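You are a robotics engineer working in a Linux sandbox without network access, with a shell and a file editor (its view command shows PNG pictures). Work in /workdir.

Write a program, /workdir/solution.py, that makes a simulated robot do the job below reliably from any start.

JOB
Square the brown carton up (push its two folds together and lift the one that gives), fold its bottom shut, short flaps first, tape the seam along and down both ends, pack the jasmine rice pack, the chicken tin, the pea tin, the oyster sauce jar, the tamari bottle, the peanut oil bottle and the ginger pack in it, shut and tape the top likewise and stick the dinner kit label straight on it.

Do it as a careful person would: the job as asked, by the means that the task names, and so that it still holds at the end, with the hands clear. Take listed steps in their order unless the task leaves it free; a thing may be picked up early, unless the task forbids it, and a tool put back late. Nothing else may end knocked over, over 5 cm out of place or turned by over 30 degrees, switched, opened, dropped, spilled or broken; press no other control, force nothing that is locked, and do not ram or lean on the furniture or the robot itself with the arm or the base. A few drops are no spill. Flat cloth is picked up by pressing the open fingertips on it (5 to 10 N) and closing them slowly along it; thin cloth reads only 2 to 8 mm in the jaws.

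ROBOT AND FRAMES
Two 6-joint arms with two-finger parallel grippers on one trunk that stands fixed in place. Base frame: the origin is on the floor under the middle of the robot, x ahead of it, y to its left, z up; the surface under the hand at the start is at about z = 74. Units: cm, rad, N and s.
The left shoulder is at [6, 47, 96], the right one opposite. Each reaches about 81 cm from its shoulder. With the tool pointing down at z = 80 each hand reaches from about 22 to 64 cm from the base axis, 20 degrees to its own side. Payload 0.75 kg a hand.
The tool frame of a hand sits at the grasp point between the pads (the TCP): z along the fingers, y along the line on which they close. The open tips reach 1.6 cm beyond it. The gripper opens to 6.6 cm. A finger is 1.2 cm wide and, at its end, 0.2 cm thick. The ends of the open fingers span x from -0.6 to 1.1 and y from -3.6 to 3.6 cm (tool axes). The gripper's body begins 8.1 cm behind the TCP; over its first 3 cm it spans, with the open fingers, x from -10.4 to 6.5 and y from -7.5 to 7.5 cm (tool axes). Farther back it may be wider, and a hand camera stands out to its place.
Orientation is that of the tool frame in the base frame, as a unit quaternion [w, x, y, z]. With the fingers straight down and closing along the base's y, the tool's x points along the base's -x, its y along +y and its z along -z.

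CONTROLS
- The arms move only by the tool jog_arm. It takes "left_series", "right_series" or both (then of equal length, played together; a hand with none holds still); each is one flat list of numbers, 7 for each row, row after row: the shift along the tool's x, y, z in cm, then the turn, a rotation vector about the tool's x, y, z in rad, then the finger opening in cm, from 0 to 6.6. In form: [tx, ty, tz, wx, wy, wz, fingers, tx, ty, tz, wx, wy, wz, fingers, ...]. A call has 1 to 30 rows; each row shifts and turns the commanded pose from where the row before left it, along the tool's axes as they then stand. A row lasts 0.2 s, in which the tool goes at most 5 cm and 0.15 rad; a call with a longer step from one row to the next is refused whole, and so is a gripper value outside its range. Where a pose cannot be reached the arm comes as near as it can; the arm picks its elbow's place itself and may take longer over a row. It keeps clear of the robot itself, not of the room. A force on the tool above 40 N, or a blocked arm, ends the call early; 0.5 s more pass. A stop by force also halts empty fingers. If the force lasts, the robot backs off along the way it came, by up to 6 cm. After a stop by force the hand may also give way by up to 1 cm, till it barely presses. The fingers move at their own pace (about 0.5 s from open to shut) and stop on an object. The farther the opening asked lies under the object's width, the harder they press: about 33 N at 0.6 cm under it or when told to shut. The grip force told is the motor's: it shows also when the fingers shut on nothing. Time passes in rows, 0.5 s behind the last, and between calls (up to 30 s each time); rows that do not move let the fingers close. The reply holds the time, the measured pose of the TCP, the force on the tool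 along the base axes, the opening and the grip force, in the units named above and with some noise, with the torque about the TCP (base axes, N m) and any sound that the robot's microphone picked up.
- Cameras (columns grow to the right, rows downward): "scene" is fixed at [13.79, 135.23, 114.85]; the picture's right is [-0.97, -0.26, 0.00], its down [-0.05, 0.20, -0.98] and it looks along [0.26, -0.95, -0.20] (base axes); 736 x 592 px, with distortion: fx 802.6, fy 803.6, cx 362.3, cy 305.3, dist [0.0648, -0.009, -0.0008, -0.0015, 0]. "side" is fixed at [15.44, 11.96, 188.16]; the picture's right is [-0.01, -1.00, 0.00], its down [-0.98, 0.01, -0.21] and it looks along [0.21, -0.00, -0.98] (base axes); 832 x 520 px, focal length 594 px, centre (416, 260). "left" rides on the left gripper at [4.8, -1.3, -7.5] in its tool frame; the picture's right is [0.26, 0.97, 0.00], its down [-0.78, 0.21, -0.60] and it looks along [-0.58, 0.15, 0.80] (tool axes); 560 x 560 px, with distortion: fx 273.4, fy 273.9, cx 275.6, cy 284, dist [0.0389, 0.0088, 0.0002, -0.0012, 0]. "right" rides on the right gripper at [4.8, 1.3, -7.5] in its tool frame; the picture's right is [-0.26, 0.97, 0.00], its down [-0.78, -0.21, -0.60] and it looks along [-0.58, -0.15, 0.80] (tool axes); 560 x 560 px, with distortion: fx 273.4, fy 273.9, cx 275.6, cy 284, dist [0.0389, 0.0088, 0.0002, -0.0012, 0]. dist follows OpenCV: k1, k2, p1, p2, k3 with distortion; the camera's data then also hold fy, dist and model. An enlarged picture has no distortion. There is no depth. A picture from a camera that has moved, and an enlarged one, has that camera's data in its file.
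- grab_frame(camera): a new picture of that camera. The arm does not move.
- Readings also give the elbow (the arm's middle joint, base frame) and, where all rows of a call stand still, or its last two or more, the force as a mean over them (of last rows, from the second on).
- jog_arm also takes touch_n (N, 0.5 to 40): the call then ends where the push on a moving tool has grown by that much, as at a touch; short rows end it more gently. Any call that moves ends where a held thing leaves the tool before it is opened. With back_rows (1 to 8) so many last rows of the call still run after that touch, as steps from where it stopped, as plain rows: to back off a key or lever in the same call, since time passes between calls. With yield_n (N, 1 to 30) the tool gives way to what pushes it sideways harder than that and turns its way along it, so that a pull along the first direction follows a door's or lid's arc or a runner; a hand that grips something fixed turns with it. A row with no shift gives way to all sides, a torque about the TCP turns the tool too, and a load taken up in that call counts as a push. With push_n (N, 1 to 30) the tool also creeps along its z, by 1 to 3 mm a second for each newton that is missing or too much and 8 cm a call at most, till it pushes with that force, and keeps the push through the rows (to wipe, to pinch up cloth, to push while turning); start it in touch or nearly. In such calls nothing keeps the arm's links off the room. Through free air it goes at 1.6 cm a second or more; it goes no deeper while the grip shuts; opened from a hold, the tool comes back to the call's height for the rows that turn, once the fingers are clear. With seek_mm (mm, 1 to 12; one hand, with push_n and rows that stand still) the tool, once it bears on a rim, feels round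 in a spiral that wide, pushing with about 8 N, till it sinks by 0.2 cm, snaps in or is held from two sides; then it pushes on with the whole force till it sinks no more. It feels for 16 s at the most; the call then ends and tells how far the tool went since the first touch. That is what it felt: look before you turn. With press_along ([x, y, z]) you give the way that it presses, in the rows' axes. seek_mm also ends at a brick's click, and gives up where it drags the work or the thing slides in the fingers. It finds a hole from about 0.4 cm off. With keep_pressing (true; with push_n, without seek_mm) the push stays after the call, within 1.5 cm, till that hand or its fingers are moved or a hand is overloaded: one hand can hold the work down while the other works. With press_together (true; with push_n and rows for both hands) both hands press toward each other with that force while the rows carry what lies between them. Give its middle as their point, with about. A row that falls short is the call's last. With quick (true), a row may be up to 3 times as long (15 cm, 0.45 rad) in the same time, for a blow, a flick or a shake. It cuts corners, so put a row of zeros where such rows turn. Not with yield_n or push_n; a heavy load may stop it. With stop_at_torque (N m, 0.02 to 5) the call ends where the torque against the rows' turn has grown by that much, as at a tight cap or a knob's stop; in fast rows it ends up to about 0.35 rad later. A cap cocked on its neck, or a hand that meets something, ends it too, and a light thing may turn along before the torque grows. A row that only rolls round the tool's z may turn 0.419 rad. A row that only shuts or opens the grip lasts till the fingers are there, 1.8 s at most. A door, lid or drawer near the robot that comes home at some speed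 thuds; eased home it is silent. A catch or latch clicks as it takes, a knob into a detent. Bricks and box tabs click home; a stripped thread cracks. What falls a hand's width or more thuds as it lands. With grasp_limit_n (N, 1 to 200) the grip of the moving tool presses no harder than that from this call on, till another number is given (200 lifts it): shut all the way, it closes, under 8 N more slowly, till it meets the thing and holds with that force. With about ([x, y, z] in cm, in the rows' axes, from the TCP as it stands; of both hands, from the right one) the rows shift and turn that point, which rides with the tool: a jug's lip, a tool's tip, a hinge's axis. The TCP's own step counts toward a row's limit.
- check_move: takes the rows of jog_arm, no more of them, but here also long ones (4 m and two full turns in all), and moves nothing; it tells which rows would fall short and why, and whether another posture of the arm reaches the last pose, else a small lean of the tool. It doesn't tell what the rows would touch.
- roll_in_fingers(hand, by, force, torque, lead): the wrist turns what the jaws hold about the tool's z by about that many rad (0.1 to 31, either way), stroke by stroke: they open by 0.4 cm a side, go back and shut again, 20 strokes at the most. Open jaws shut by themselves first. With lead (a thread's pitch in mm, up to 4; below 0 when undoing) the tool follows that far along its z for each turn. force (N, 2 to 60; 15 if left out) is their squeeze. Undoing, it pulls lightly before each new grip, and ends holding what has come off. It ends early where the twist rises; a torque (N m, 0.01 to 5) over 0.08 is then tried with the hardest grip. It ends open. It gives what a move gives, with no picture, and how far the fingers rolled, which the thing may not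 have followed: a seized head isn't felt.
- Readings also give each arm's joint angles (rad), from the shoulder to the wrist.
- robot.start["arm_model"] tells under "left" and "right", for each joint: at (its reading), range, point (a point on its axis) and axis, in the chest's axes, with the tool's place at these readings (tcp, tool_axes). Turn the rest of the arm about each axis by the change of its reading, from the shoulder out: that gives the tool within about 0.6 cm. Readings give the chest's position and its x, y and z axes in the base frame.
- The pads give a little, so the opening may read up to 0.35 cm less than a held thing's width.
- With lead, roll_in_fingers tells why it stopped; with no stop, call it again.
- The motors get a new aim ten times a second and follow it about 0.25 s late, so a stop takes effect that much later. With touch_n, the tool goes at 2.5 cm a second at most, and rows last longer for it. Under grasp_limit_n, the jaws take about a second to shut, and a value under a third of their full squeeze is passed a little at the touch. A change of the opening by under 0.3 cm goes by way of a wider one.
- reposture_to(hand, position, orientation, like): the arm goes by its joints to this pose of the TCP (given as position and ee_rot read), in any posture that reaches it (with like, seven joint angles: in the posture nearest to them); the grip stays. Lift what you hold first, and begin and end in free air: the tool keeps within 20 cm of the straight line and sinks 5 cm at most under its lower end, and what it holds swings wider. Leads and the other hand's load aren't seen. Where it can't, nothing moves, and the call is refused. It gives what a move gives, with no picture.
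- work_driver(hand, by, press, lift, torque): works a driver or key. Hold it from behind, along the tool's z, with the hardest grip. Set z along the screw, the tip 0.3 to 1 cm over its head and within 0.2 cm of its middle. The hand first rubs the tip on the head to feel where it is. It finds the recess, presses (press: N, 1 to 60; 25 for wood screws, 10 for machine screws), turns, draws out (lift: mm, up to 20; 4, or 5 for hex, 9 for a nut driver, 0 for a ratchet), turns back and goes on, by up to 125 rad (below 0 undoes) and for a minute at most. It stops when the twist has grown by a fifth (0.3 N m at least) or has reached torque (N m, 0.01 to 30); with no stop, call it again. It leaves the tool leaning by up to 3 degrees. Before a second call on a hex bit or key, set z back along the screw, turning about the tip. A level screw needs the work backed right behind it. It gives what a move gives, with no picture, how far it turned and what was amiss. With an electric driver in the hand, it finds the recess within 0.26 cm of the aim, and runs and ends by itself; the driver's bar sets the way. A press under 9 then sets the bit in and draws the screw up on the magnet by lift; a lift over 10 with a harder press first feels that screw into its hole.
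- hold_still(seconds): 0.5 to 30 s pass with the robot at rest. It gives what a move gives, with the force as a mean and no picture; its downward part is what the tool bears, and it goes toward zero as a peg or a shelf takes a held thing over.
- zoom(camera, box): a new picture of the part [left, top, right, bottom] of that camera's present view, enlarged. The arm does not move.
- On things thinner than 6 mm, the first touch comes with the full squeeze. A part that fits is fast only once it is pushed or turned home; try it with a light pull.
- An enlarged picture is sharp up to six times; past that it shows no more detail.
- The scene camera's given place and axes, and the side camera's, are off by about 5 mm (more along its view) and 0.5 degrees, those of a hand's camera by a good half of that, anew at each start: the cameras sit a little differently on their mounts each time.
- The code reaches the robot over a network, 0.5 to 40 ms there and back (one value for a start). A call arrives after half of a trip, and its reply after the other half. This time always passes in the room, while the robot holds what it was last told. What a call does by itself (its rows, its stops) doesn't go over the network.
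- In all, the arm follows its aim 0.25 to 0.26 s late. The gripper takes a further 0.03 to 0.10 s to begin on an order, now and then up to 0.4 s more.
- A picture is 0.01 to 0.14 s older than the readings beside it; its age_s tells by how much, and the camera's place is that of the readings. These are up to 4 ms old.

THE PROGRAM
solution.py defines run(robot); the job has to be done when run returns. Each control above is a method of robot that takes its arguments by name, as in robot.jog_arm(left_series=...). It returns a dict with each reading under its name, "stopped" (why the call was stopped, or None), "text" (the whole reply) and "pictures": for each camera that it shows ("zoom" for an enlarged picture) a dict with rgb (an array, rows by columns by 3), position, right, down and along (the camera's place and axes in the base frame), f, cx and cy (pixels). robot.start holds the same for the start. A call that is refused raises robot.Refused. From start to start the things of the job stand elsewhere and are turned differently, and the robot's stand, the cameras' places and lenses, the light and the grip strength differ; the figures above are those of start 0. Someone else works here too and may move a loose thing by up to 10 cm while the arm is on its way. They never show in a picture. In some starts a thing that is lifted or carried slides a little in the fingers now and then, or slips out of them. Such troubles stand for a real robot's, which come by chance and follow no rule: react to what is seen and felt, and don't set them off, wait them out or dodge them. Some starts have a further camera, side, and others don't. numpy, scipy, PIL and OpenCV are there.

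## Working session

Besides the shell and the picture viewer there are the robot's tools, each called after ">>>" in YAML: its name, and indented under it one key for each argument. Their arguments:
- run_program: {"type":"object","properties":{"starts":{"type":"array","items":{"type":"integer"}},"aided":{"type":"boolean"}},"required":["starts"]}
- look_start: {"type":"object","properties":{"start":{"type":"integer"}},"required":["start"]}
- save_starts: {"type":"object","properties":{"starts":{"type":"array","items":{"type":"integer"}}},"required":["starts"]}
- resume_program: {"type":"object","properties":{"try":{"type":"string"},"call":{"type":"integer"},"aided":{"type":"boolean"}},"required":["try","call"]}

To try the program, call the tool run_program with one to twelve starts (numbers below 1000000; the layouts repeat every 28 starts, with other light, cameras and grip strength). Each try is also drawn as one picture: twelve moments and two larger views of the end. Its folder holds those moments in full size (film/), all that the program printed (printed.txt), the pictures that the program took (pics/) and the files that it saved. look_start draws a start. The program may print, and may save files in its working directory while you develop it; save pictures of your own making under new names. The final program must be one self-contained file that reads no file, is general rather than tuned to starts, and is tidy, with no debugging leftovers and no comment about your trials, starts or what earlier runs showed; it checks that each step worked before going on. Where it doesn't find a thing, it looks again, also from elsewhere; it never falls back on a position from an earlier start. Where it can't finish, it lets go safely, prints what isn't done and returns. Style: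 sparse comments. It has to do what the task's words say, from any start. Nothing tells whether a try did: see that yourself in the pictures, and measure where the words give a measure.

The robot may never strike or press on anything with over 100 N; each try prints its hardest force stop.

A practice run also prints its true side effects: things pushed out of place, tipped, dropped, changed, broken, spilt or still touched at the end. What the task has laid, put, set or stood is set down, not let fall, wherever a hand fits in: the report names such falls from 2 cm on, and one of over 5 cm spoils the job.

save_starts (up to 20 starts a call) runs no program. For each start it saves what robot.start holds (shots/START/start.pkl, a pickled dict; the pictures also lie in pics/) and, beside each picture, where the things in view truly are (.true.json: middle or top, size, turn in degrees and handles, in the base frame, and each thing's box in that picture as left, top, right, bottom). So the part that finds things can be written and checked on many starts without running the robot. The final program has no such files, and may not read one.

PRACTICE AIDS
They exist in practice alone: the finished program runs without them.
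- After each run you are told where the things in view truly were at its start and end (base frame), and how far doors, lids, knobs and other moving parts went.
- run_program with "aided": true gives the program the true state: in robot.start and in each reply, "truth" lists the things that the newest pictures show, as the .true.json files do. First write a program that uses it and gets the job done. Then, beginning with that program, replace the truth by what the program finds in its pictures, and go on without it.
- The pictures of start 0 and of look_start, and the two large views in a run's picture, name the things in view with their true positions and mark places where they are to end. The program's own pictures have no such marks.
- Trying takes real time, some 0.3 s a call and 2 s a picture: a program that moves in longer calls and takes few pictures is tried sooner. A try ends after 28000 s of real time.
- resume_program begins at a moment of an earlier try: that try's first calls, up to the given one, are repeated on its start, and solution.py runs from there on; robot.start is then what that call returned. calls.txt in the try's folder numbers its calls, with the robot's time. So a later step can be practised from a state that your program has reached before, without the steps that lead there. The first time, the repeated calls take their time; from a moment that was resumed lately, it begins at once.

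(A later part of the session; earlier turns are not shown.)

```bash
cd /workdir && for r in runs/086_start*; do echo $r; grep -n "turn_over" $r/moves.txt | grep -v "reach\|park\|measure" | sed -E 's/ S=9.*//' | cut -c1-220 | head -7; done | head -90
```

```text
runs/086_start100
311:375 627.7 turn_over:1614 | l (45.0,11.2,92.0) e(-0.0,-0.1,0.5) F[-3, 0, 2] g6.6
312:377 636.6 turn_over:1614 | r (28.8,-11.5,91.6) e(-0.1,0.3,0.1) F[-1, 0, 0] g6.59 
313:378 637.7 turn_over:1616 follow:1608 | l (43.9,9.7,85.7) e(0.0,-0.0,0.2) F[3, 0, 4] g6.6 | r (30.2,-9.8,85.6) e(0.1,0.4,0.1) F[-3, -5, 3] g6.59 
314:379 639.0 turn_over:1616 follow:1608 | l (43.3,8.9,85.0) e(1.1,1.6,-0.5) F[13, 12, 4] g6.6 | r (31.7,-7.7,85.5) e(-0.1,-0.0,0.0) F[-15, -24, 10] g6.59
315:380 640.7 turn_over:1616 follow:1608 | l (43.4,8.8,93.4) e(1.2,1.6,-0.9) F[8, 8, -7] g6.6 | r (31.5,-7.7,93.7) e(-0.2,-0.1,-0.6) F[-2, -8, -6] g6.59 
316:382 650.0 turn_over:1616 follow:1608 | l (43.2,7.6,95.0) e(1.3,1.3,0.1) F[-7, 14, 0] g6.6 | r (32.0,-8.5,94.2) e(-0.1,-0.1,-0.8) F[-1, -9, -5] g6.59 
317:383 652.3 turn_over:1618 follow:1608 | l (42.5,7.3,84.4) e(0.3,0.5,0.1) F[3, 2, 4] g6.6 | r (31.7,-8.7,84.2) e(-0.2,0.1,-0.1) F[-1, -1, 3] g6.6 
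runs/086_start104
254:315 546.2 turn_over:1614 | l (45.0,11.5,91.5) e(-0.2,-0.1,0.0) F[-6, 2, 2] g6.54
256:319 553.2 turn_over:1614 | r (37.5,-12.3,99.1) e(-0.0,0.0,0.0) F[2, 4, 0] g6.59
257:320 555.9 turn_over:1614 | r (29.8,-11.9,91.3) e(-0.1,0.1,-0.1) F[-2, -1, 2] g6.59 
258:321 556.9 turn_over:1616 follow:1608 | l (44.3,9.8,85.7) e(0.1,-0.1,0.2) F[4, -1, 3] g6.54 | r (31.0,-10.3,85.6) e(-0.0,0.1,0.1) F[-3, -4, 3] g6.59 
259:322 558.3 turn_over:1616 follow:1608 | l (43.5,8.9,85.1) e(1.1,1.5,-0.3) F[13, 11, 6] g6.59 | r (32.6,-8.0,85.6) e(-0.0,-0.2,0.2) F[-13, -22, 10] g6.59
260:323 560.0 turn_over:1616 follow:1608 | l (43.4,8.6,93.6) e(0.9,1.2,-0.7) F[3, 7, -6] g6.59 | r (32.3,-8.3,93.4) e(-0.3,-0.5,-0.9) F[-1, -5, -4] g6.59 
261:325 569.4 turn_over:1616 follow:1608 | l (43.0,7.6,94.8) e(1.0,1.2,-0.1) F[-8, 14, -2] g6.59 | r (32.2,-8.7,94.0) e(0.0,-0.3,-0.9) F[-1, -7, -5] g6.58 
runs/086_start107
259:319 558.2 turn_over:1614 | l (45.3,11.4,92.0) e(0.3,0.1,0.5) F[-11, 5, -1] g6.61
260:321 571.4 turn_over:1614 | r (30.2,-12.7,91.2) e(-0.4,0.0,-0.3) F[0, 0, 1] g6.58 
261:322 572.3 turn_over:1616 follow:1608 | l (43.9,9.6,85.7) e(-0.1,-0.0,0.2) F[3, -2, 2] g6.61 | r (31.4,-10.9,85.5) e(-0.2,0.2,-0.0) F[-3, -5, 2] g6.58 
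262:323 573.7 turn_over:1616 follow:1608 | l (43.3,8.4,85.4) e(0.8,1.3,-0.0) F[6, 13, 7] g6.61 | r (32.8,-8.8,85.5) e(-0.4,-0.4,0.0) F[-14, -22, 10] g6.59
263:324 575.4 turn_over:1616 follow:1608 | l (43.6,8.3,93.7) e(1.1,1.2,-0.6) F[4, 8, -5] g6.61 | r (32.9,-8.9,93.8) e(-0.2,-0.4,-0.5) F[-1, -8, -2] g6.58 
264:326 584.6 turn_over:1616 follow:1608 | l (43.0,7.3,94.9) e(1.0,1.0,-0.1) F[-6, 13, -1] g6.61 | r (32.0,-8.9,94.4) e(-0.2,-0.5,-0.5) F[-3, -9, -3] g6.58 
265:327 586.9 turn_over:1618 follow:1608 | l (42.4,7.1,84.4) e(0.2,0.3,0.1) F[1, 1, 3] g6.61 | r (31.7,-9.1,84.4) e(-0.2,-0.2,0.1) F[-2, -1, 5] g6.55 
runs/086_start108
256:315 551.6 turn_over:1614 | l (46.4,12.4,91.7) e(0.3,0.5,0.2) F[-6, 2, 1] g6.59
257:317 564.5 turn_over:1614 | r (29.4,-11.1,91.2) e(-0.4,0.0,-0.2) F[0, 2, 1] g6.58 
258:318 565.6 turn_over:1616 follow:1608 | l (45.0,10.6,85.2) e(0.2,0.3,-0.3) F[4, -2, 3] g6.59 | r (30.7,-9.3,85.4) e(-0.2,0.2,-0.1) F[-4, -5, 4] g6.58 
259:319 566.9 turn_over:1616 follow:1608 | l (43.9,9.1,84.7) e(0.8,1.2,-0.8) F[15, 3, 0] g6.59 | r (32.3,-7.1,85.3) e(-0.4,-0.2,-0.1) F[-12, -17, 9] g6.59
260:320 568.8 turn_over:1616 follow:1608 | l (43.9,9.0,93.9) e(0.8,1.1,-0.4) F[-1, 6, -5] g6.59 | r (32.4,-7.5,93.3) e(-0.3,-0.5,-1.0) F[0, -5, -4] g6.59 
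261:322 578.3 turn_over:1616 follow:1608 | l (42.8,7.3,94.5) e(0.9,1.0,-0.5) F[-10, 13, -2] g6.59 | r (32.0,-8.7,94.2) e(-0.2,-0.3,-0.7) F[0, -6, -5] g6.59 
262:323 580.9 turn_over:1618 follow:1608 | l (42.3,7.1,84.1) e(0.1,0.4,-0.3) F[4, -2, 4] g6.59 | r (31.6,-9.1,84.2) e(-0.3,-0.2,-0.2) F[0, 1, 2] g6.59 
runs/086_start109
246:304 555.0 turn_over:1614 | l (45.0,11.7,91.7) e(0.1,0.2,0.3) F[-6, 2, 1] g6.6
247:305 561.0 turn_over:1614 | r (29.4,-12.1,91.4) e(-0.3,0.1,-0.1) F[0, 0, 2] g6.56 
248:306 562.2 turn_over:1616 follow:1608 | l (43.7,10.0,85.2) e(-0.1,0.1,-0.3) F[3, -1, 2] g6.6 | r (30.7,-10.3,85.5) e(-0.1,0.1,0.0) F[-4, -6, 4] g6.56 
249:307 563.6 turn_over:1616 follow:1608 | l (43.0,8.9,84.8) e(0.8,1.5,-0.7) F[12, 12, 7] g6.6 | r (32.2,-8.3,85.5) e(-0.2,-0.3,0.1) F[-15, -22, 10] g6.56
250:308 565.5 turn_over:1616 follow:1608 | l (43.0,8.7,93.1) e(0.9,1.3,-1.2) F[5, 7, -7] g6.6 | r (32.2,-8.4,93.8) e(-0.1,-0.4,-0.5) F[-1, -6, -3] g6.56 
251:310 574.8 turn_over:1616 follow:1608 | l (42.8,7.5,94.6) e(0.9,1.1,-0.3) F[-9, 14, -1] g6.6 | r (32.3,-9.0,94.4) e(0.1,-0.5,-0.5) F[-1, -8, -5] g6.57 
252:311 577.1 turn_over:1618 follow:1608 | l (42.5,7.3,84.3) e(0.3,0.5,-0.0) F[4, 2, 4] g6.6 | r (31.7,-9.0,84.1) e(-0.3,-0.2,-0.2) F[-1, 0, 4] g6.57 
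runs/086_start110
321:381 655.9 turn_over:1614 | l (44.5,12.3,91.7) e(0.2,0.2,0.2) F[-7, 3, 1] g6.6
322:383 668.7 turn_over:1614 | r (29.9,-12.1,91.6) e(-0.1,0.0,0.1) F[1, 1, 2] g6.57 
323:384 669.6 turn_over:1616 follow:1608 | l (43.4,10.5,85.3) e(0.1,0.1,-0.2) F[2, -1, 2] g6.6 | r (31.0,-10.5,85.7) e(-0.0,-0.0,0.2) F[-4, -6, 3] g6.57 
324:385 670.9 turn_over:1616 follow:1608 | l (42.7,9.2,84.9) e(0.9,1.4,-0.6) F[13, 8, 5] g6.6 | r (32.5,-8.3,85.5) e(-0.1,-0.4,0.0) F[-14, -21, 9] g6.58
325:386 672.6 turn_over:1616 follow:1608 | l (42.8,9.1,93.6) e(1.1,1.3,-0.8) F[2, 8, -6] g6.6 | r (32.4,-8.3,93.6) e(-0.1,-0.4,-0.8) F[0, -8, -4] g6.57 
326:388 682.0 turn_over:1616 follow:1608 | l (43.1,7.4,94.6) e(1.1,1.1,-0.3) F[-9, 15, 0] g6.6 | r (32.0,-8.7,94.0) e(-0.2,-0.3,-0.9) F[-3, -8, -4] g6.57 
327:389 684.3 turn_over:1618 follow:1608 | l (42.5,7.2,84.4) e(0.3,0.4,0.0) F[5, 1, 4] g6.6 | r (31.8,-9.1,84.2) e(-0.1,-0.2,-0.1) F[0, -2, 5] g6.58 
runs/086_start111
269:329 553.2 turn_over:1614 | l (45.5,12.1,91.4) e(0.1,0.2,-0.1) F[-12, 6, 0] g6.59 
270:330 559.5 turn_over:1614 | r (29.5,-11.6,91.1) e(-0.2,-0.2,-0.4) F[0, 1, 1] g6.59 
271:331 560.7 turn_over:1616 follow:1608 | l (44.3,10.3,85.4) e(0.0,0.0,-0.1) F[2, -2, 3] g6.59 | r (30.9,-9.7,85.4) e(0.1,0.0,-0.0) F[-3, -5, 3] g6.59 
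272:332 562.0 turn_over:1616 follow:1608 | l (43.4,9.0,84.9) e(0.8,1.2,-0.6) F[12, 9, 4] g6.59 | r (32.3,-7.6,85.4) e(-0.2,-0.3,-0.1) F[-13, -20, 10] g6.54
273:333 563.8 turn_over:1616 follow:1608 | l (43.6,8.9,93.4) e(1.0,1.0,-0.9) F[3, 8, -5] g6.59 | r (32.3,-7.8,93.0) e(-0.2,-0.5,-1.3) F[-1, -6, -4] g6.59 
274:335 572.9 turn_over:1616 follow:1608 | l (42.9,7.3,94.6) e(0.9,1.0,-0.3) F[-8, 14, 0] g6.59 | r (32.2,-8.9,93.9) e(-0.0,-0.5,-1.0) F[-1, -7, -3] g6.59 
275:336 575.4 turn_over:1618 follow:1608 | l (42.5,7.0,84.2) e(0.3,0.2,-0.2) F[4, 0, 4] g6.59 | r (31.8,-9.1,84.1) e(-0.1,-0.3,-0.2) F[0, 0, 5] g6.6 
runs/086_start112
304:397 701.7 turn_over:1614 | l (45.4,12.2,91.5) e(-0.1,0.2,0.0) F[-12, 6, 0] g6.61
305:399 714.7 turn_over:1614 | r (29.4,-10.9,91.4) e(-0.1,0.3,-0.1) F[1, 0, 2] g6.6 
306:400 715.9 turn_over:1616 follow:1608 | l (44.2,10.3,85.5) e(-0.3,-0.0,0.0) F[4, -1, 3] g6.61 | r (30.8,-9.2,85.5) e(0.1,0.3,0.0) F[-2, -5, 4] g6.6 
307:401 717.2 turn_over:1616 follow:1608 | l (43.5,9.2,85.0) e(0.8,1.3,-0.5) F[13, 7, 2] g6.61 | r (32.2,-7.2,85.4) e(-0.2,-0.1,-0.1) F[-11, -20, 10] g6.59
308:402 719.0 turn_over:1616 follow:1608 | l (43.4,9.0,93.4) e(0.7,1.1,-0.9) F[3, 7, -6] g6.61 | r (32.1,-7.4,93.2) e(-0.2,-0.3,-1.2) F[0, -6, -5] g6.59 
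309:404 728.1 turn_over:1616 follow:1608 | l (42.8,7.4,94.6) e(0.8,1.1,-0.3) F[-7, 14, -1] g6.61 | r (32.2,-8.6,94.0) e(0.0,-0.2,-0.9) F[-1, -8, -4] g6.59 
310:405 730.4 turn_over:1618 follow:1608 | l (42.3,7.0,84.4) e(0.0,0.3,0.0) F[3, -1, 3] g6.61 | r (31.7,-8.9,84.2) e(-0.2,-0.0,-0.1) F[-2, 0, 4] g6.6 
runs/086_start113
296:382 650.0 turn_over:1614 | l (45.5,11.6,91.5) e(-0.2,0.2,-0.0) F[-14, 6, 0] g6.6
298:387 663.4 turn_over:1614 | r (35.2,-12.8,97.2) e(-0.0,0.1,0.0) F[4, 4, -2] g6.61
299:388 666.4 turn_over:1614 | r (29.5,-11.7,91.3) e(-0.3,0.2,-0.2) F[0, 1, 2] g6.61 
300:389 667.5 turn_over:1616 follow:1608 | l (44.8,9.7,85.9) e(0.2,-0.0,0.4) F[4, -2, 3] g6.6 | r (30.8,-9.9,85.7) e(-0.2,0.3,0.3) F[-4, -5, 4] g6.61 
301:390 668.8 turn_over:1616 follow:1608 | l (43.9,8.7,85.2) e(1.0,1.4,-0.2) F[16, 8, 3] g6.6 | r (32.2,-7.8,85.5) e(-0.4,-0.1,-0.0) F[-17, -22, 10] g6.61
302:391 670.5 turn_over:1616 follow:1608 | l (44.0,8.5,93.6) e(1.2,1.2,-0.7) F[4, 8, -6] g6.6 | r (32.4,-8.1,93.8) e(-0.1,-0.3,-0.5) F[0, -5, -3] g6.61 
303:393 679.7 turn_over:1616 follow:1608 | l (42.9,7.6,94.7) e(0.9,1.2,-0.2) F[-9, 15, -1] g6.6 | r (32.4,-9.0,94.3) e(0.2,-0.6,-0.6) F[-1, -10, -5] g6.59 
runs/086_start114
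266:357 640.8 turn_over:1614 | l (45.6,11.4,91.7) e(-0.0,0.1,0.2) F[-6, 2, 1] g6.61
267:359 653.7 turn_over:1614 | r (29.4,-11.7,91.0) e(-0.4,0.2,-0.5) F[0, 0, 0] g6.57 
268:360 654.7 turn_over:1616 follow:1608 | l (44.3,9.6,85.3) e(-0.3,-0.1,-0.2) F[2, 0, 2] g6.61 | r (30.7,-10.2,85.4) e(-0.2,0.1,-0.1) F[-4, -6, 3] g6.57 
269:361 656.0 turn_over:1616 follow:1608 | l (43.7,8.6,85.0) e(0.9,1.4,-0.5) F[13, 9, 5] g6.61 | r (32.4,-8.0,85.2) e(-0.2,-0.2,-0.3) F[-13, -22, 11] g6.58
270:362 657.8 turn_over:1616 follow:1608 | l (43.8,8.3,93.5) e(0.9,1.1,-0.8) F[3, 7, -4] g6.61 | r (32.2,-8.2,93.3) e(-0.3,-0.4,-1.0) F[-2, -10, -3] g6.57 
271:364 667.1 turn_over:1616 follow:1608 | l (43.4,7.5,94.5) e(1.0,1.2,-0.4) F[-8, 14, 0] g6.61 | r (32.7,-8.8,93.8) e(0.0,-0.4,-1.1) F[0, -10, -3] g6.57 
272:365 669.4 turn_over:1618 follow:1608 | l (42.8,7.1,84.3) e(0.0,0.4,-0.1) F[2, 2, 5] g6.61 | r (32.3,-9.0,84.0) e(-0.1,-0.2,-0.3) F[-2, -3, 5] g6.57 
runs/086_start115
339:420 669.6 turn_over:1614 | l (46.2,11.9,92.2) e(0.4,0.1,0.7) F[-10, 4, 0] g6.6
340:422 679.1 turn_over:1614 | r (30.6,-11.8,91.3) e(-0.1,0.1,-0.1) F[0, -1, 0] g6.58 
341:423 680.0 turn_over:1616 follow:1608 | l (44.7,10.1,85.6) e(-0.1,-0.0,0.2) F[2, -1, 2] g6.6 | r (32.0,-10.2,85.5) e(0.2,0.0,0.1) F[-5, -5, 3] g6.58 
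342:424 681.4 turn_over:1616 follow:1608 | l (44.3,9.1,85.4) e(1.1,1.4,-0.1) F[10, 12, 5] g6.6 | r (33.4,-7.9,85.4) e(-0.1,-0.1,-0.1) F[-14, -23, 11] g6.56
343:425 683.3 turn_over:1616 follow:1608 | l (44.1,8.8,93.6) e(1.0,1.2,-0.7) F[4, 6, -6] g6.6 | r (33.3,-8.2,94.0) e(-0.1,-0.5,-0.4) F[0, -4, -4] g6.55 
344:427 692.5 turn_over:1616 follow:1608 | l (42.9,7.4,95.0) e(1.0,1.1,0.1) F[-7, 14, 0] g6.6 | r (32.2,-8.8,94.1) e(-0.0,-0.4,-0.8) F[-1, -10, -4] g6.6 
345:428 695.1 turn_over:1618 follow:1608 | l (42.5,7.3,84.1) e(0.3,0.6,-0.2) F[-1, 6, 4] g6.6 | r (32.0,-9.0,84.0) e(0.0,-0.1,-0.3) F[0, -2, 3] g6.58 
runs/086_start116
238:300 501.8 turn_over:1614 | l (44.0,11.5,91.6) e(-0.2,0.3,0.1) F[-8, 4, 0] g6.6
```

```bash
cd /workdir && awk 'length>140{print FILENAME":"FNR": "length}' src/*.py; awk 'length>120' src/*.py | wc -l; cat src/f_groceries.py
```

```text
src/e_cell.py:56: 142
src/e_cell.py:168: 145
src/f_groceries.py:140: 148
src/g_carton.py:212: 141
src/g_carton.py:340: 152
56
# ---- Groceries ----

SLOTS = ((-7, -2.1, 0), (6.3, 3.1, 0), (7, -3.4, 0), (1.6, -0.6, 0), (-7.3, 3.8, 0), (-0.9, -5, 0), (-1.3, 4.6, 90))


def slot(cell, thing, carton):
    x, y, yaw = SLOTS[cell.groceries.index(thing)]
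    return carton.frame @ spot(x, y, -5.1, yaw)


def holds(arm, thing, frame, obstacles, slack=2, rise=5):
    """For each tilt and width of grip, the room that it leaves round a thing and the best tool pose."""
    best = {}
    for tilt, azimuth in itertools.product(range(0, 90 if thing.fallen else 41, 8), range(0, 360, 10 if thing.round else 90)):
        T = frame @ turn(Z, azimuth) @ tip((0.8 * sin(tilt), 0, thing.height - thing.bite), lean(tilt, X), -X)
        width = thing.head[1 - azimuth // 90 % 2]
        spare = 59.7 - max(stretch(arm.side, shift(0, 0, z) @ T) for z in (0, rise))
        for q in postures(arm.side, T)[:1] if spare > 0 else []:
            gap = clearance(hand_parts(T, min(OPEN, width + slack)), obstacles + FURNITURE) + 0.5
            room = min(2, spare, gap, 10 * ease(q), 10 * q[4] - 2, 1.5 * (OPEN - width)) - tilt / 200 - abs(q[5]) / 20
            if room > best.get((tilt, width), [-1])[0]:
                best[tilt, width] = room, T
    return best


def common(here, there):
    """The room, the width and the two tool poses of the best grip that suits two places."""
    options = [(min(here[key][0], there[key][0]), key[1], here[key][1], there[key][1]) for key in here if key in there]
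    return max(options, key=lambda option: option[0], default=(-1, None, None, None))


def straddle(arm, thing, grasp):
    """Lowers the open fingers round a grocery, a little to one side if a finger comes down on it."""
    for aside in (0, 0.5, -1):
        thing.frame = pose(aside * arm.goal[:3, 1]) @ thing.frame
        arm.move(shift(0, 0, 2.4) @ thing.frame @ grasp, thing.frame @ grasp, speed=5)
        if arm.lag[2] < 0.7:
            return


def pick(cell, arm, thing, there):
    """Takes a grocery up in a grip that suits its destination; returns the tool pose for that."""
    for count in tries(5, f'the {thing.name} does not stay in its place'):
        room, width, T, end = common(holds(arm, thing, thing.frame, cell.loose(thing)), there)
        require(room > -0.3, f'the {thing.name} cannot be grasped')
        grasp, hover = inv(thing.frame) @ T, shift(0, 0, 2) @ T @ shift(0, 0, -7)
        arm.grip = OPEN
        arm.reach(arm.within_reach(hover), shift(0, 0, 3) @ T, T)
        if cell.sight(thing, arm) < 1.5 + count / 4:
            arm.move(shift(0, 0, 5) @ thing.frame @ grasp, shift(0, 0, 3) @ thing.frame @ grasp, speed=12)
            if cell.sight(thing, arm) < 1 + count / 4:
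                arm.grip = min(OPEN, width + 2)
                arm.correct()
                straddle(arm, thing, grasp)
                require(arm.clasp(width), f'the fingers missed the {thing.name}')
                arm.carry(thing, 1.2)
                end = end @ pose(arm.lag @ arm.goal[:3, :3] * (1, 0, 1))
                arm.slide(0, 0, 5, speed=10)
                return end


def place(arm, T, rise):
    """Sets a grocery down, a little to one side if it meets something on the way."""
    def lower(T):
        arm.move(shift(0, 0, rise - 2) @ T, speed=8)
        arm.correct()
        for z in np.linspace(rise - 2, 0.15, rise // 2)[1:]:
            arm.move(shift(0, 0, z) @ T, speed=7)
            if arm.lag[2] > 1.1:
                break
        return z + arm.lag[2] < 1.8

    arm.reach(shift(0, 0, rise) @ T, T)
    for count in tries(5, f'the {arm.held.name} cannot be set down'):
        aside = bool(count) * heading(bearing(T[:3, 0]) + (0, 0, 180, 90, 270)[count])
        if lower(pose(aside) @ T):
            break
        arm.move(shift(0, 0, rise) @ T, speed=10)
    arm.carry()
    arm.fingers(arm.gap + 0.9)
    arm.slide(0, 0, rise, speed=10)


def slot_holds(cell, thing, carton):
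    earlier = cell.groceries[:cell.groceries.index(thing)]
    inside = [part for other in earlier for part in other.shape(slot(cell, other, carton))]
    options = holds(cell.left, thing, slot(cell, thing, carton), carton.parts() + inside, 0.7, 13)
    most = common(options, options)[0]
    return {key: (room + max(0, 1.1 - most), T) for key, (room, T) in options.items() if room > min(0.5, most - 0.35)}


def free_spots(cell, thing, avoid, rest):
    """Places on the table for a grocery, from the left edge inward."""
    others, rated, foot = cell.loose(thing, cell.carton), [], thing.parts()[0]
    radius = thing.height / 2 if rest[2, 2] < 0.5 else foot.half[0] if foot.curved else 0.9 * norm(foot.half[:2])
    for x, y in itertools.product(np.arange(cell.front + 4.5, 62, 1.5), np.arange(min(cell.edge - 4, 54), -15, -1.5)):
        body = [drum(shift(x, y, TABLE), radius, 0, thing.height, None)]
        gap = clearance(body, others)
        if gap > 1.3 and clearance(body, avoid) > 0:
            rated.append((2 * min(gap, 2.5) + y / 3 - x / 12, x, y))
    return [shift(x, y, TABLE) for _, x, y in sorted(rated, reverse=True)]


def set_aside(cell, arm, thing, avoid, onward=None, rest=np.eye(4)):
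    """Puts a grocery on a free spot from which the left hand can take it on; False if there is none."""
    obstacles = cell.loose(thing)
    here = holds(arm, thing, thing.frame, obstacles)
    spots = free_spots(cell, thing, avoid, rest)
    for need in (0.8, 0):
        for ground in spots if common(here, here)[0] > need else []:
            outward = bearing(ground[:3, 3] - SHOULDER['left'])
            for frame in [ground @ turn(Z, outward + yaw) @ rest for yaw in ((0,) if thing.round else (0, 45, 90, -45))]:
                there = holds(arm, thing, frame, obstacles)
                later = there if arm is cell.left else holds(cell.left, thing, frame, obstacles)
                if min(common(here, there)[0], common(later, onward or later)[0]) > need:
                    cell.other(arm).park()
                    place(arm, pick(cell, arm, thing, there), 5)
                    return True
    return False


def make_handy(cell, thing, carton, avoid):
    """Moves a grocery that is in the way or cannot be packed from where it stands; False while that is still so."""
    onward = slot_holds(cell, thing, carton)
    if clearance(thing.parts(), avoid) > 0 and common(holds(cell.left, thing, thing.frame, cell.loose(thing)), onward)[0] > 0.45:
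        return True
    return set_aside(cell, cell.left, thing, avoid, onward)


def hand_over(cell, thing):
    here = holds(cell.left, thing, thing.frame, [])
    return common(here, here)[0] <= 0 and set_aside(cell, cell.right, thing, cell.carton.parts())


def stand_again(cell, thing):
    """Stands a fallen grocery up, if need be after laying it where that can be done."""
    for _ in range(3):
        if thing.fallen:
            moves = itertools.product((np.eye(4), *thing.sides), cell.arms)
            require(any(set_aside(cell, arm, thing, cell.carton.parts(), None, rest) for rest, arm in moves), f'the {thing.name} lies out of reach')


def pack(cell, thing):
    cell.right.park()
    cell.measure(cell.left, 1, 8)
    if not make_handy(cell, thing, cell.carton, cell.carton.parts()):
        hand_over(cell, thing)
        raise Trouble(f'the {thing.name} stands out of reach')
    place(cell.left, pick(cell, cell.left, thing, slot_holds(cell, thing, cell.carton)), 13)
```

```bash
cd /workdir && cat src/h_tape.py
```

```text
# ---- Tape and label ----

GUN_GRASP = pose((-3.3, -1.7, 2.7), aim(-Z, X))
ROLLER, HUB = shift(14.1, -5, 2.9), vec(4.15, 1.1, 5.3)


def approach(cell, arm, thing, way):
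    """Brings a hand to the head of a way that depends on a thing's frame, and sees that the thing is still there."""
    for _ in tries(4, f'the {thing.name} does not stay in its place'):
        arm.grip = OPEN
        arm.reach(*way(thing.frame))
        if cell.sight(thing, arm) < 2:
            arm.reach(*way(thing.frame))
            return way(thing.frame)


def gun_way(frame, slid=0):
    """The way down to the gun's handle, and up by way of the gun's edge, where its weight cannot twist it."""
    require(frame[2, 2] > 0.5, 'the tape gun does not lie flat')
    edge, grasp = frame @ shift(14.1, -6.25, 0.3), shift(-slid, 0, 0) @ GUN_GRASP
    yaw = min(0, bearing(edge[:3, 3] - SHOULDER['right']) - bearing(frame[:3, 0]) - 25)
    way = [frame @ shift(x, -z / 6, z) @ grasp @ turn(X, 11 + z / 2) for x, z in ((3, 20), (-1.2, 5), (-1.2, 0), (0, 0))]
    way += [edge @ shift(0, 0, 30 * max(0, t - 0.75)) @ turn(Z, yaw * t * t) @ turn(X, 90 * t) @ shift(0, 1.25, 0)
            @ turn(Z, -40 * t * t) @ shift(-14.1, 5, -0.3) @ grasp for t in np.linspace(0.125, 1, 8)]
    return way + [shift(0, 0, 17) @ way[-1]]


def gauge_gun(cell, fresh=False):
    """Measures where the roller is over the seam, as the left hand sees it; a gun freshly taken may have slid."""
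    def gun(values):
        return arm.at @ nudge(values[:6]) @ arm.hold

    def rated(slid):
        values, support, _ = fit([picture], lambda v: cell.carton.parts() + tape_shape(gun(v)), slid * np.eye(12)[0],
                                 spread + (0.5, 0.5, 0.5, 2, 2, 2), (24, 12, 6, 3, 1.5), lambda _, v: place @ nudge(v[6:]))
        return support + likeness([picture], tape_shape(np.eye(4)), [gun(values)], 1500)[0] - abs(slid) / 40, values

    arm, picture = cell.right, cell.picture(cell.left)
    picture.hiding, place = [], picture.place
    spread = (0.7, 0.7, 0.7, 3, 5, 4) if fresh else (0.5, 0.3, 0.4, 2, 5, 1.5)
    rating, values = max(map(rated, (-3, -1.5, 0, 1.5, 3) if fresh else [0]), key=lambda result: result[0])
    if rating > 0.8:
        arm.hold = nudge(values[:6]) @ arm.hold
    arm.point, arm.width = (arm.hold @ ROLLER)[:3, 3], arm.gap


def take_gun(cell):
    arm, gun = cell.right, cell.gun
    for _ in tries(3, 'the fingers miss the tape gun'):
        before, way = gun.frame, approach(cell, arm, gun, gun_way)
        if cell.gun_rest is None or apart(before, gun.frame)[0] > 4:
            cell.gun_rest = gun.frame
        arm.grip = 4.5
        arm.move(*way[1:3], speed=12)
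        arm.correct()
        arm.grip = 3.2
        arm.move(way[3], speed=3)
        if arm.clasp(2.2):
            break
        arm.fingers(4.5)
        arm.move(*way[2::-1], speed=8)
    gun.frame = arm.goal @ inv(GUN_GRASP)
    arm.carry(gun, 2)
    arm.move(*way[4:-1], speed=8)
    arm.weight = 3.2
    arm.move(way[-1])


def return_gun(cell):
    arm = cell.right
    way = gun_way(cell.gun_rest, max(0, (arm.hold @ GUN_GRASP)[0, 3]))[::-1]
    if arm.room([arm.goal, *way], arm.q) <= 0:
        arm.reach(*way)
    arm.move(*way[:2], speed=15)
    arm.weight = 2
    arm.move(*way[2:-4], speed=8)
    arm.carry()
    cell.gun.frame = cell.gun_rest
    arm.grip = 4.5
    arm.move(way[-3], speed=2)
    arm.move(*way[-2:])


def gun_drags(frame, rest):
    """Tool pose, gap, push, shift and turn of each way to lay a stray gun flat, or to slide it home by its handle or its roll."""
    hub, face = apply(frame, HUB), frame[:3, 2]
    home, outward = apply(rest, HUB) - hub, (hub - SHOULDER['right']) * (1, 1, 0)
    if face[2] < 0.5:
        return [(tip(hub + 2.5 * face + 3.7 * Z, lean(tilt, outward), -outward), 0, 0, -9 * face, 0) for tilt in (10, 30, 50)]
    askew = wrap(bearing(rest[:3, 0]) - bearing(frame[:3, 0]) + 90, 360) - 90
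    handles = [tip(apply(frame, (-5, -1.7, 1.2)), lean(12, outward), s * frame[:3, 0]) for s in (1, -1)]
    return ([(T, 5, 0, home, angle) for angle in (askew, askew / 2) for T in handles]
            + [(tip(hub, lean(tilt, outward), -outward), 5, 7, home, 0) for tilt in (25, 40, 55)])


def drag_gun(cell):
    arm, frame, others = cell.right, cell.gun.frame, cell.loose(cell.gun) + cell.left.parts(cell.left.q)
    for touch, gap, force, offset, angle in gun_drags(frame, cell.gun_rest):
        frames = [pose(t * offset) @ frame @ pose(HUB) @ turn(Z, t * angle) @ pose(-HUB) for t in np.linspace(0, 1, 8)]
        way = [T @ inv(frame) @ touch for T in frames]
        free = all(clearance(gun_shape(T) + hand_parts(hand, gap), others) > -1 for T, hand in zip(frames, way))
        way = [shift(0, 0, 7) @ way[0], *way, shift(0, 0, 7) @ way[-1]]
        if free and arm.entry(way)[0] > 0:
            arm.grip = gap
            arm.reach(*way)
            arm.move(touch, speed=6)
            arm.fingers(gap if force else 0)
            arm.move(touch, push=-force * Z)
            arm.move(*way[2:-1], speed=6, push=-force * Z)
            arm.fingers(gap)
            return arm.move(way[-1], speed=8)
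    raise Trouble('the tape gun lies out of reach')


def retrieve_gun(cell):
    """Brings the gun back to its place if it has slipped out of the fingers; the job goes on even if that fails."""
    if not cell.gun.lost:
        return
    try:
        cell.right.slide(0, 0, 6, speed=8)
        cell.find(cell.gun, [cell.right])
        for _ in tries(5, 'the tape gun does not follow the fingers'):
            cell.find(cell.gun, [cell.right])
            if np.dot(apart(cell.gun.frame, cell.gun_rest), (1, 8)) < 4:
                return
            drag_gun(cell)
    except Trouble as trouble:
        print(f'The tape gun is not back in its place: {trouble}.')
        cell.gun.lost = False


class Stroke:
    """Guides the gun's roller by steps of (x, z, angle, aside) in the frame of the carton's top."""

    def __init__(self, cell):
        self.cell, self.arm, self.top = cell, cell.right, cell.carton.top

    def hand(self, x, z, angle, aside=0):
        roller = pose((x, aside - np.interp(x, (7, 12), (0.1, 0.4)), z), np.column_stack([-Z, X, -Y]))
        return self.top @ roller @ turn(Z, angle) @ inv(self.arm.hold @ ROLLER)

    def swing(self, *steps, speed=8):
        self.arm.move(*[self.hand(*step) for step in steps], speed=speed)
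        self.arm.correct()

    def roll(self, push, *steps):
        """Rolls under a push, with the hand turned on as far as the gun pries it open; returns how often the tape was heard."""
        arm, push = self.arm, self.top[:3, :3] @ push
        if not arm.push.any():
            self.cell.heard = ''
        for share, step in ([] if arm.push.any() else [(0.4, steps[0]), (0.75, steps[0])]) + [(1, step) for step in steps]:
            T, pried = self.hand(*step), np.interp(arm.gap - arm.width, (0.02, 0.06, 0.2, 0.6), (0, 4, 8.5, 20))
            arm.move(T @ turn(Z, pried * np.sign(arm.moment(T, push) @ T[:3, 2])), speed=4, push=share * push)
            arm.correct(0.6)
        return self.cell.heard.split('snap')[-1].count('rip')

    def presses(self):
        """The push and the step aside for each go at a wall, within what the grip can bear."""
        return zip(np.minimum((6, 7.5, 8), max(6, 0.3 * self.arm.squeeze)), (0, 0.6, -0.7))

    def up_far_wall(self):
        def free(angle):
            T = self.hand(14, -3.5, angle)
            leaflet = Part(shift(cell.front + 44, cell.edge, TABLE) @ turn(Y, 28), (0, -72, 0), (20, 0, 40))
            parts = hand_parts(T, self.arm.gap) + gun_shape(T @ self.arm.hold)
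            return stretch('right', T) < 50 and clearance(parts, cell.feeder.parts() + FURNITURE + [leaflet]) > 1

        cell = self.cell
        self.swing((9, 4, 0), speed=15)
        gauge_gun(cell, fresh=True)
        angle = next(filter(free, range(-62, -32, 3)), -32)
        for force, aside in self.presses():
            self.swing((9, 4, 0))
            gauge_gun(cell)
            self.swing((14.5, 3.5, angle), (14.5, -2.8, angle, aside))
            rips = self.roll(-force * X, *[(12.4, z, angle, aside) for z in (-3.2, -2.3, -1.4, -0.4)])
            if rips == 1:
                rips = self.roll(-force * X, (12.4, 0.6, angle, aside))
            self.swing((14.5, 0, angle), (14.5, 3.5, angle), speed=5)
            if rips > 1:
                return

    def onto_top(self):
        """Sets the roller on the far end of the seam; False if it keeps sliding off the edge."""
        for x in (9.8, 8.5, 7):
            self.swing((9.5, 4, 0))
            gauge_gun(self.cell)
            self.swing((x, 2.4, 4))
            self.roll(-7.5 * Z, (x, 1.3, 4))
            if apply(inv(self.top) @ self.arm.at, self.arm.point)[2] > -0.5:
                return True
            self.swing((13, 3, 0))
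        return False

    def down_near_wall(self):
        def step(x, z, aside):
            return x, z, next((a for a in range(72, 54, -2) if self.hand(x, z, a)[2, 3] > 93.5), 54), aside

        self.swing((-10.5, 3, 6), (-14.5, 2.5, 25), speed=5)
        for force, aside in self.presses():
            self.swing(step(-14.5, -1.2, aside))
            if self.roll(force * X, *[step(-12.4, z, aside) for z in (-1.2, -2.3, -3.4, -4.5)]):
                break
        self.swing((-14, -4.5, 50), (-16, -4.5, 30), (-17, -4.5, 15), (-18, 5, 15), speed=6)


def run_gun(cell, mending):
    """Rolls the tape up the far wall, along the seam and down the near wall, while the left hand steadies the carton."""
    stroke, left = Stroke(cell), cell.left
    for _ in tries(3, 'the tape does not stick'):
        retrieve_gun(cell)
        with contextlib.suppress(Slip):
            take_gun(cell)
            stroke.up_far_wall()
            if stroke.onto_top() and (stroke.roll(-7.5 * Z, *[(x, 1.3, 4) for x in (7, 3, -1)]) > 1 or mending):
                break
            stroke.swing((9, 6, 0))
            return_gun(cell)
    left.move(shift(0, 0, 3) @ left.goal, shift(-1, 14, 6) @ left.goal)
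    steady = stroke.top @ tip((4, 5.5, 0.4), lean(45, 0.5 * X - Y), Y - 0.5 * X)
    stroke.roll(-7.5 * Z, (-5, 1.3, 6))
    left.reach(shift(2, 5, 3) @ steady, steady)
    left.move(shift(0, 0, 3) @ steady, steady, speed=7)
    left.move(steady, push=-10 * Z)
    with contextlib.suppress(Slip):
        stroke.roll(-7.5 * Z, (-8, 1.3, 6), (-10, 1.3, 6))
        stroke.down_near_wall()
        stroke.swing((-13, 6, 8, -4), (9, 6, 0, -4), speed=15)
        return_gun(cell)
    left.move(shift(0, 0, 3) @ left.goal, shift(0, 10, 6) @ left.goal)
    left.park()
    retrieve_gun(cell)


def tape_shares(cell):
    """How much of the seam and of each end shows tape, which is deeper in colour than the card or else glares."""
    cell.measure(cell.right, 2, 1)
    top, shares = cell.carton.top, []
    strips = [[(x, 0, 0.3) for x in range(-10, 11)]] + [[(11.4 * s, 0, -z) for z in np.arange(0.8, 5, 0.5)] for s in (1, -1)]
    for strip, arm, facing in zip(strips, (cell.right, cell.right, cell.left), (Z, top[:3, 0], -top[:3, 0])):
        lines = apply(top, [np.array(strip) + y * Y for y in (-1.2, 1.2, -4.5, 4.5)])
        picture = cell.look(arm, np.vstack(lines), (24, 32), facing=facing)
        pixels = picture.project(lines)
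        _, depth, light = np.moveaxis(picture.hsv(picture.pick(cv2.blur(picture.rgb, (3, 3)), pixels)), -1, 0)
        covered = (depth[:2].max(0) > depth[2:].mean(0) + 0.07) | (light[:2].max(0) > 1.12 * light[2:].max(0))
        seen = picture.pick(picture.clear, pixels).all(0)
        shares.append(covered[seen].sum() / max(1, seen.sum()))
    return shares


def tape(cell):
    for mending in range(3):
        if mending:
            cell.right.park()
            straddle_seam(cell)
            cell.measure(cell.right, 3, 1)
        run_gun(cell, mending)
        seam, *ends = tape_shares(cell)
        if seam > 0.8 and min(ends) > 0.6:
            return
    require(seam > 0.6, 'the seam is not taped')
    print('Not done: the tape does not reach well down both ends.')


PEELING = ((-9.7, 16.5), (-8, 11), (-7.5, 7.5), (-2.6, 7.4), (-2.6, 9.9), (-3.1, 9.4), (-3.4, 9), (-5, 12.5), (-11, 21.5), (-12, 26.5))
LAYING = ((-5, 15), (-2, 8.5), (-1.7, 6.5), (-3.2, 4), (-3.8, 1.5), (-3.9, 0.6), (-3.6, 1), (-8, 1), (-11, 5))


def label_way(frame, steps, tilt, skew, side):
    return [frame @ tip((x, 0, z), lean(tilt, X) + skew * Y, side * Y) for x, z in steps]


def peel_label(cell, middle):
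    """Takes the label off its feeder by the free end; returns the way to lay it round a middle."""
    def freedom(grip):
        ways = label_way(feeder.frame, PEELING, 50, *grip), label_way(middle, LAYING, 55, *grip)
        bends = [q[4] for way in ways for T in way for q in postures(arm.side, T)[:1]]
        return min(0.17, *bends, *[arm.entry(way)[0] for way in ways])

    def on_feeder():
        return fit([cell.picture(arm)], lambda v: feeder_shape(feeder.frame @ spot(*v))[:2], [0] * 4, (1, 1, 0.7, 5), (12, 5, 2, 1.2))

    arm, feeder = cell.right, cell.feeder
    grip = max(itertools.product((0, 0.25), (-1, 1)), key=freedom)
    for _ in tries(3, 'the label does not come off its feeder'):
        way = approach(cell, arm, feeder, lambda frame: label_way(frame, PEELING, 50, *grip))
        arm.move(way[1])
        way = label_way(feeder.frame @ spot(*on_feeder()[0]), PEELING, 50, *grip)
        for T, gap in zip(way[2:], (4.4, 4.4, 4.4, 2, 0)):
            arm.grip = gap
            arm.move(T, speed=4)
            arm.correct(0.6)
        arm.move(*way[7:9], speed=5)
        if on_feeder()[1] < 0.5:
            arm.move(way[9])
            return label_way(middle, LAYING, 55, *grip)


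def label(cell):
    def pressing(x, z):
        return middle @ tip((x, 0, z), lean(40, 0.3 * X - Y), -X)

    def press(x):
        left.move(pressing(x, 2), pressing(x, 0.5), speed=8)
        left.move(pressing(x, 0), speed=2, push=-6 * Z)

    left, right = cell.arms
    middle = cell.carton.top @ shift(0, -4, 0.1)
    left.park()
    way = peel_label(cell, middle)
    right.reach(*way)
    right.move(way[1])
    right.correct()
    right.move(*way[2:5], speed=4)
    left.grip = 0
    left.reach(shift(0, 4, 0) @ pressing(3, 7), pressing(3, 0))
    press(3)
    right.move(way[5], speed=3)
    right.grip = 1.2
    right.move(way[6], speed=2)
    right.move(*way[7:], speed=3)
    right.park()
    left.move(pressing(3, 2), speed=6)
    for x in (0, -2.5, -5, 5):
        press(x)
        left.move(pressing(x, 2), speed=6)
    picture = cell.look(left, apply(middle, [(x, y, 0) for x in (-7, 7) for y in (-5, 5)]), (24, 30))
    frame, support = max((refine([picture], label_shape, middle @ shift(x, 0, 0), (24, 12, 5, 2)) for x in (-3, 0, 3)), key=lambda r: r[1])
    left.park()
    require(support > 0.3 and apart(frame, middle)[1] < 0.17, 'the label does not lie straight on the carton')
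```

```bash
cd /workdir && sed -n 315,317p runs/086_start100/moves.txt | cut -c1-250; grep -n "^38[0-3]" runs/086_start100/calls.txt | cut -c1-300; sed -n 1,80p dev/hook.py; cat dev/extra.py | head -60
```

```text
380 640.7 turn_over:1616 follow:1608 | l (43.4,8.8,93.4) e(1.2,1.6,-0.9) F[8, 8, -7] g6.6 | r (31.5,-7.7,93.7) e(-0.2,-0.1,-0.6) F[-2, -8, -6] g6.59  S=92 bb=90 fb=90 lb=90 C(42.7,7.4,96.2) y145 t91
382 650.0 turn_over:1616 follow:1608 | l (43.2,7.6,95.0) e(1.3,1.3,0.1) F[-7, 14, 0] g6.6 | r (32.0,-8.5,94.2) e(-0.1,-0.1,-0.8) F[-1, -9, -5] g6.59  S=92 bb=90 fb=90 C(42.7,6.5,90.2) y-35 t90
383 652.3 turn_over:1618 follow:1608 | l (42.5,7.3,84.4) e(0.3,0.5,0.1) F[3, 2, 4] g6.6 | r (31.7,-8.7,84.2) e(-0.2,0.1,-0.1) F[-1, -1, 3] g6.6  S=92 bb=90 fb=90 C(42.2,6.1,79.7) y-34 t88
380:380 640.7 s jog_arm
381:381 647.3 s jog_arm
382:382 650.0 s jog_arm
383:383 652.3 s jog_arm


# ======== development harness ========
import pickle, os, sys, time, traceback
np.set_printoptions(precision=1, suppress=True, linewidth=250)
_LOG = open('log.txt', 'w'); _CALLS = open('moves.txt', 'w')
def log(*a): print(*a, file=_LOG, flush=True); print(*a, file=_CALLS, flush=True)
def fmt(v): return '(' + ','.join('%.1f' % x for x in v) + ')'
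class _Robot:
    def __init__(s, robot): s.r = robot; s.start = robot.start; s.Refused = robot.Refused; s.n = 0; s.truth = {}; s.now = {}; s.last = robot.start; s.see(robot.start)
    def see(s, r): s.now = {t['name']: t for t in r.get('truth') or []}; s.truth.update(s.now)
    def __getattr__(s, name):
        def call(**k):
            s.n += 1; r = getattr(s.r, name)(**k); s.see(r)
            if name in ('jog_arm', 'hold_still'): s.last = r
            if r['stopped']: log('   !!', s.n, r['stopped'])
            extra = {a: b for a, b in r.items() if a not in ('stopped', 'text', 'time', 'chest position', 'chest axes', 'pictures', 'truth', 'taken', 'stops so far') and 'stopped' not in a and not a.startswith(('left_', 'right_'))}
            extra = {a: b for a, b in extra.items() if 'joints allow' not in a}
            if extra and name != 'zoom': (log if set(extra) - {'heard'} or 'thud' in str(extra) else lambda *a: print(*a, file=_CALLS))('   --', s.n, extra)
            return r
        return call
def _where(): return ' '.join(f'{f.name}:{f.lineno}' for f in traceback.extract_stack()[:-2] if f.filename == __file__ and f.lineno > _FIRST and f.lineno < _LAST and f.name not in ('run', '<lambda>', 'attempt'))
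def _state():
    o = []
    for n, t in R.now.items():
        if 'now' in t and 'carton' in n: o.append('S=%.0f' % (180 - t['now'] if 'back' in n else t['now']) if 'wall' in n else ''.join(w[0] for w in n.split()[2:4]) + '=%.0f' % t['now'] if abs(t['now']) > 1.5 else '')
    t = R.now.get('brown carton')
    return ' '.join(sorted(set(o))) + (f" C{fmt(t['centre'])} y{t['yaw']:g} t{t['tilt']:g}" if t else '')
def _wrap(owner, name):
    def deco(f):
        old = getattr(owner, name) if owner else globals()[name]
        new = lambda *a, **k: f(old, *a, **k)
        setattr(owner, name, new) if owner else globals().__setitem__(name, new)
    return deco
@_wrap(Hands, 'play')
def _(old, c, tracks, *a, **k):
    try: return old(c, tracks, *a, **k)
    finally:
        print(R.n, R.last['time'], _where(), *[f"| {a.side[0]} {fmt(a.at[:3,3])} e{fmt(a.lag)} F{np.round(R.last[a.side+'_contact_force']).astype(int).tolist()} g{a.gap}{_feel(a)}" for a in tracks], _state(), file=_CALLS, flush=True)
        for a, t in tracks.items():
            if np.abs(t[-1] - a.reading).max() > 1.5 and not R.last['stopped']: log('   branch', R.n, t[-1], a.reading)
class _P(pickle.Pickler):
    def persistent_id(s, o): return o.__name__ if isinstance(o, type) and globals().get(o.__name__) is o else 'R' if o is R else None
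class _U(pickle.Unpickler):
    def persistent_load(s, n): return globals()[n]
def _dump(name, o): _P(open(name + '.pk', 'wb')).dump(o)
def _pstate(p): return {**vars(p), 'rgb': cv2.imencode('.jpg', p.rgb[..., ::-1], [1, 97])[1], 'clear': cv2.imencode('.png', p.clear)[1]}
def _pset(p, d): vars(p).update(d, rgb=np.ascontiguousarray(cv2.imdecode(d['rgb'], 1)[..., ::-1]), clear=cv2.imdecode(d['clear'], 0))
Picture.__getstate__, Picture.__setstate__ = _pstate, _pset
_SEEN = []; _FITS = []; _ALL = []
@_wrap(Cell, 'picture')
def _(old, c, *a, **k):
    p = old(c, *a, **k); p.n = R.n; p.truth = dict(R.now); p.where = _where(); _SEEN[:] = [p]; _dump(f'p{R.n:04d}', p); return p
@_wrap(None, 'fit')
def _(old, *a, **k):
    r = old(*a, **k); _FITS[:] = [r]; _ALL.append(r); return r
_Q = [0]
@_wrap(None, 'refine')
def _(old, *a, **k):
    r = old(*a, **k); _Q[0] = r[1]; return r
def _draw(name, parts):
    p = _SEEN[0]; im = p.rgb[..., ::-1].copy()
    for u in Outline(p, parts, 2).pixels: cv2.circle(im, tuple(np.rint(u).astype(int).tolist()), 1, (0, 255, 0), -1)
    cv2.putText(im, f'{START} {R.n} {name}', (5, 25), 0, .8, (0, 255, 255), 2); cv2.imwrite(f'v_{R.n:04d}_{name}.jpg', im)
def _off(th):
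    n = {'tape gun': 'red tape gun', 'label feeder': 'dinner kit label'}.get(th.name, th.name); t = R.truth.get(n)
    if not t or th.frame is None: return f'{th.name[:4]} ?'
    c = th.frame @ shift(0, 0, 0 if 'label' in n else 2.9 if 'gun' in n else th.height / 2)
    return f"{th.name[:4]}{fmt(c[:2,3]-t['centre'][:2])}" + ('' if th.round else '%.0f' % wrap(bearing(th.frame[:3, 0]) - t['yaw'] - 90 * ('label' in n), 180)) + (f" TILT{t['tilt']}" if t['tilt'] > 3 else '')
def _coff(c):
    t = R.now.get('brown carton')
    return f"at{fmt(c.carton.frame[:2,3])} y{c.carton.yaw:.0f} S{c.carton.corner:.0f} {c.carton.upper.round().astype(int).tolist()} " + (f"err{fmt(c.carton.wall(LEFT)[:3,3]-t['centre'])}{wrap(c.carton.yaw-t['yaw'],180):.0f}" if t else '')
@_wrap(Cell, 'measure')
def _(old, c, *a, **k):
    try: return old(c, *a, **k)
    finally: log('  measure', R.n, 'sup %.2f/%d' % _FITS[0][1:] if _FITS else '', _coff(c), '|', _state().split(' C(')[0]); _SEEN and _draw('carton', c.carton.parts())
@_wrap(Cell, 'sight')
def _(old, c, th, *a, **k):
    r = old(c, th, *a, **k); (log if r > 1 else lambda *a: print(*a, file=_CALLS))('  sight', R.n, 'q%.2f moved %.1f' % (_Q[0], r), _off(th)); _draw(th.name[:4].strip(), th.parts()); return r
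@_wrap(Cell, 'calibrate')
@_wrap(None, 'peel_label')
def _(old, c, *a, **k):
    r = old(c, *a, **k); c.picture(c.right); snap('peeled', c.right.at[:3, 3] - 8 * Z, 20); return r
@_wrap(Cell, 'flaps_down')
def _(old, c, p, flaps, others):
    n = len(_ALL); r = old(c, p, flaps, others); e = [(f[1] - .5) * f[2] / len(p) for f in _ALL[n:]]; log('  flaps', R.n, r, [round(a - b) for a, b in zip(e[::2], e[1::2])], _state().split(' C(')[0]); return r
```

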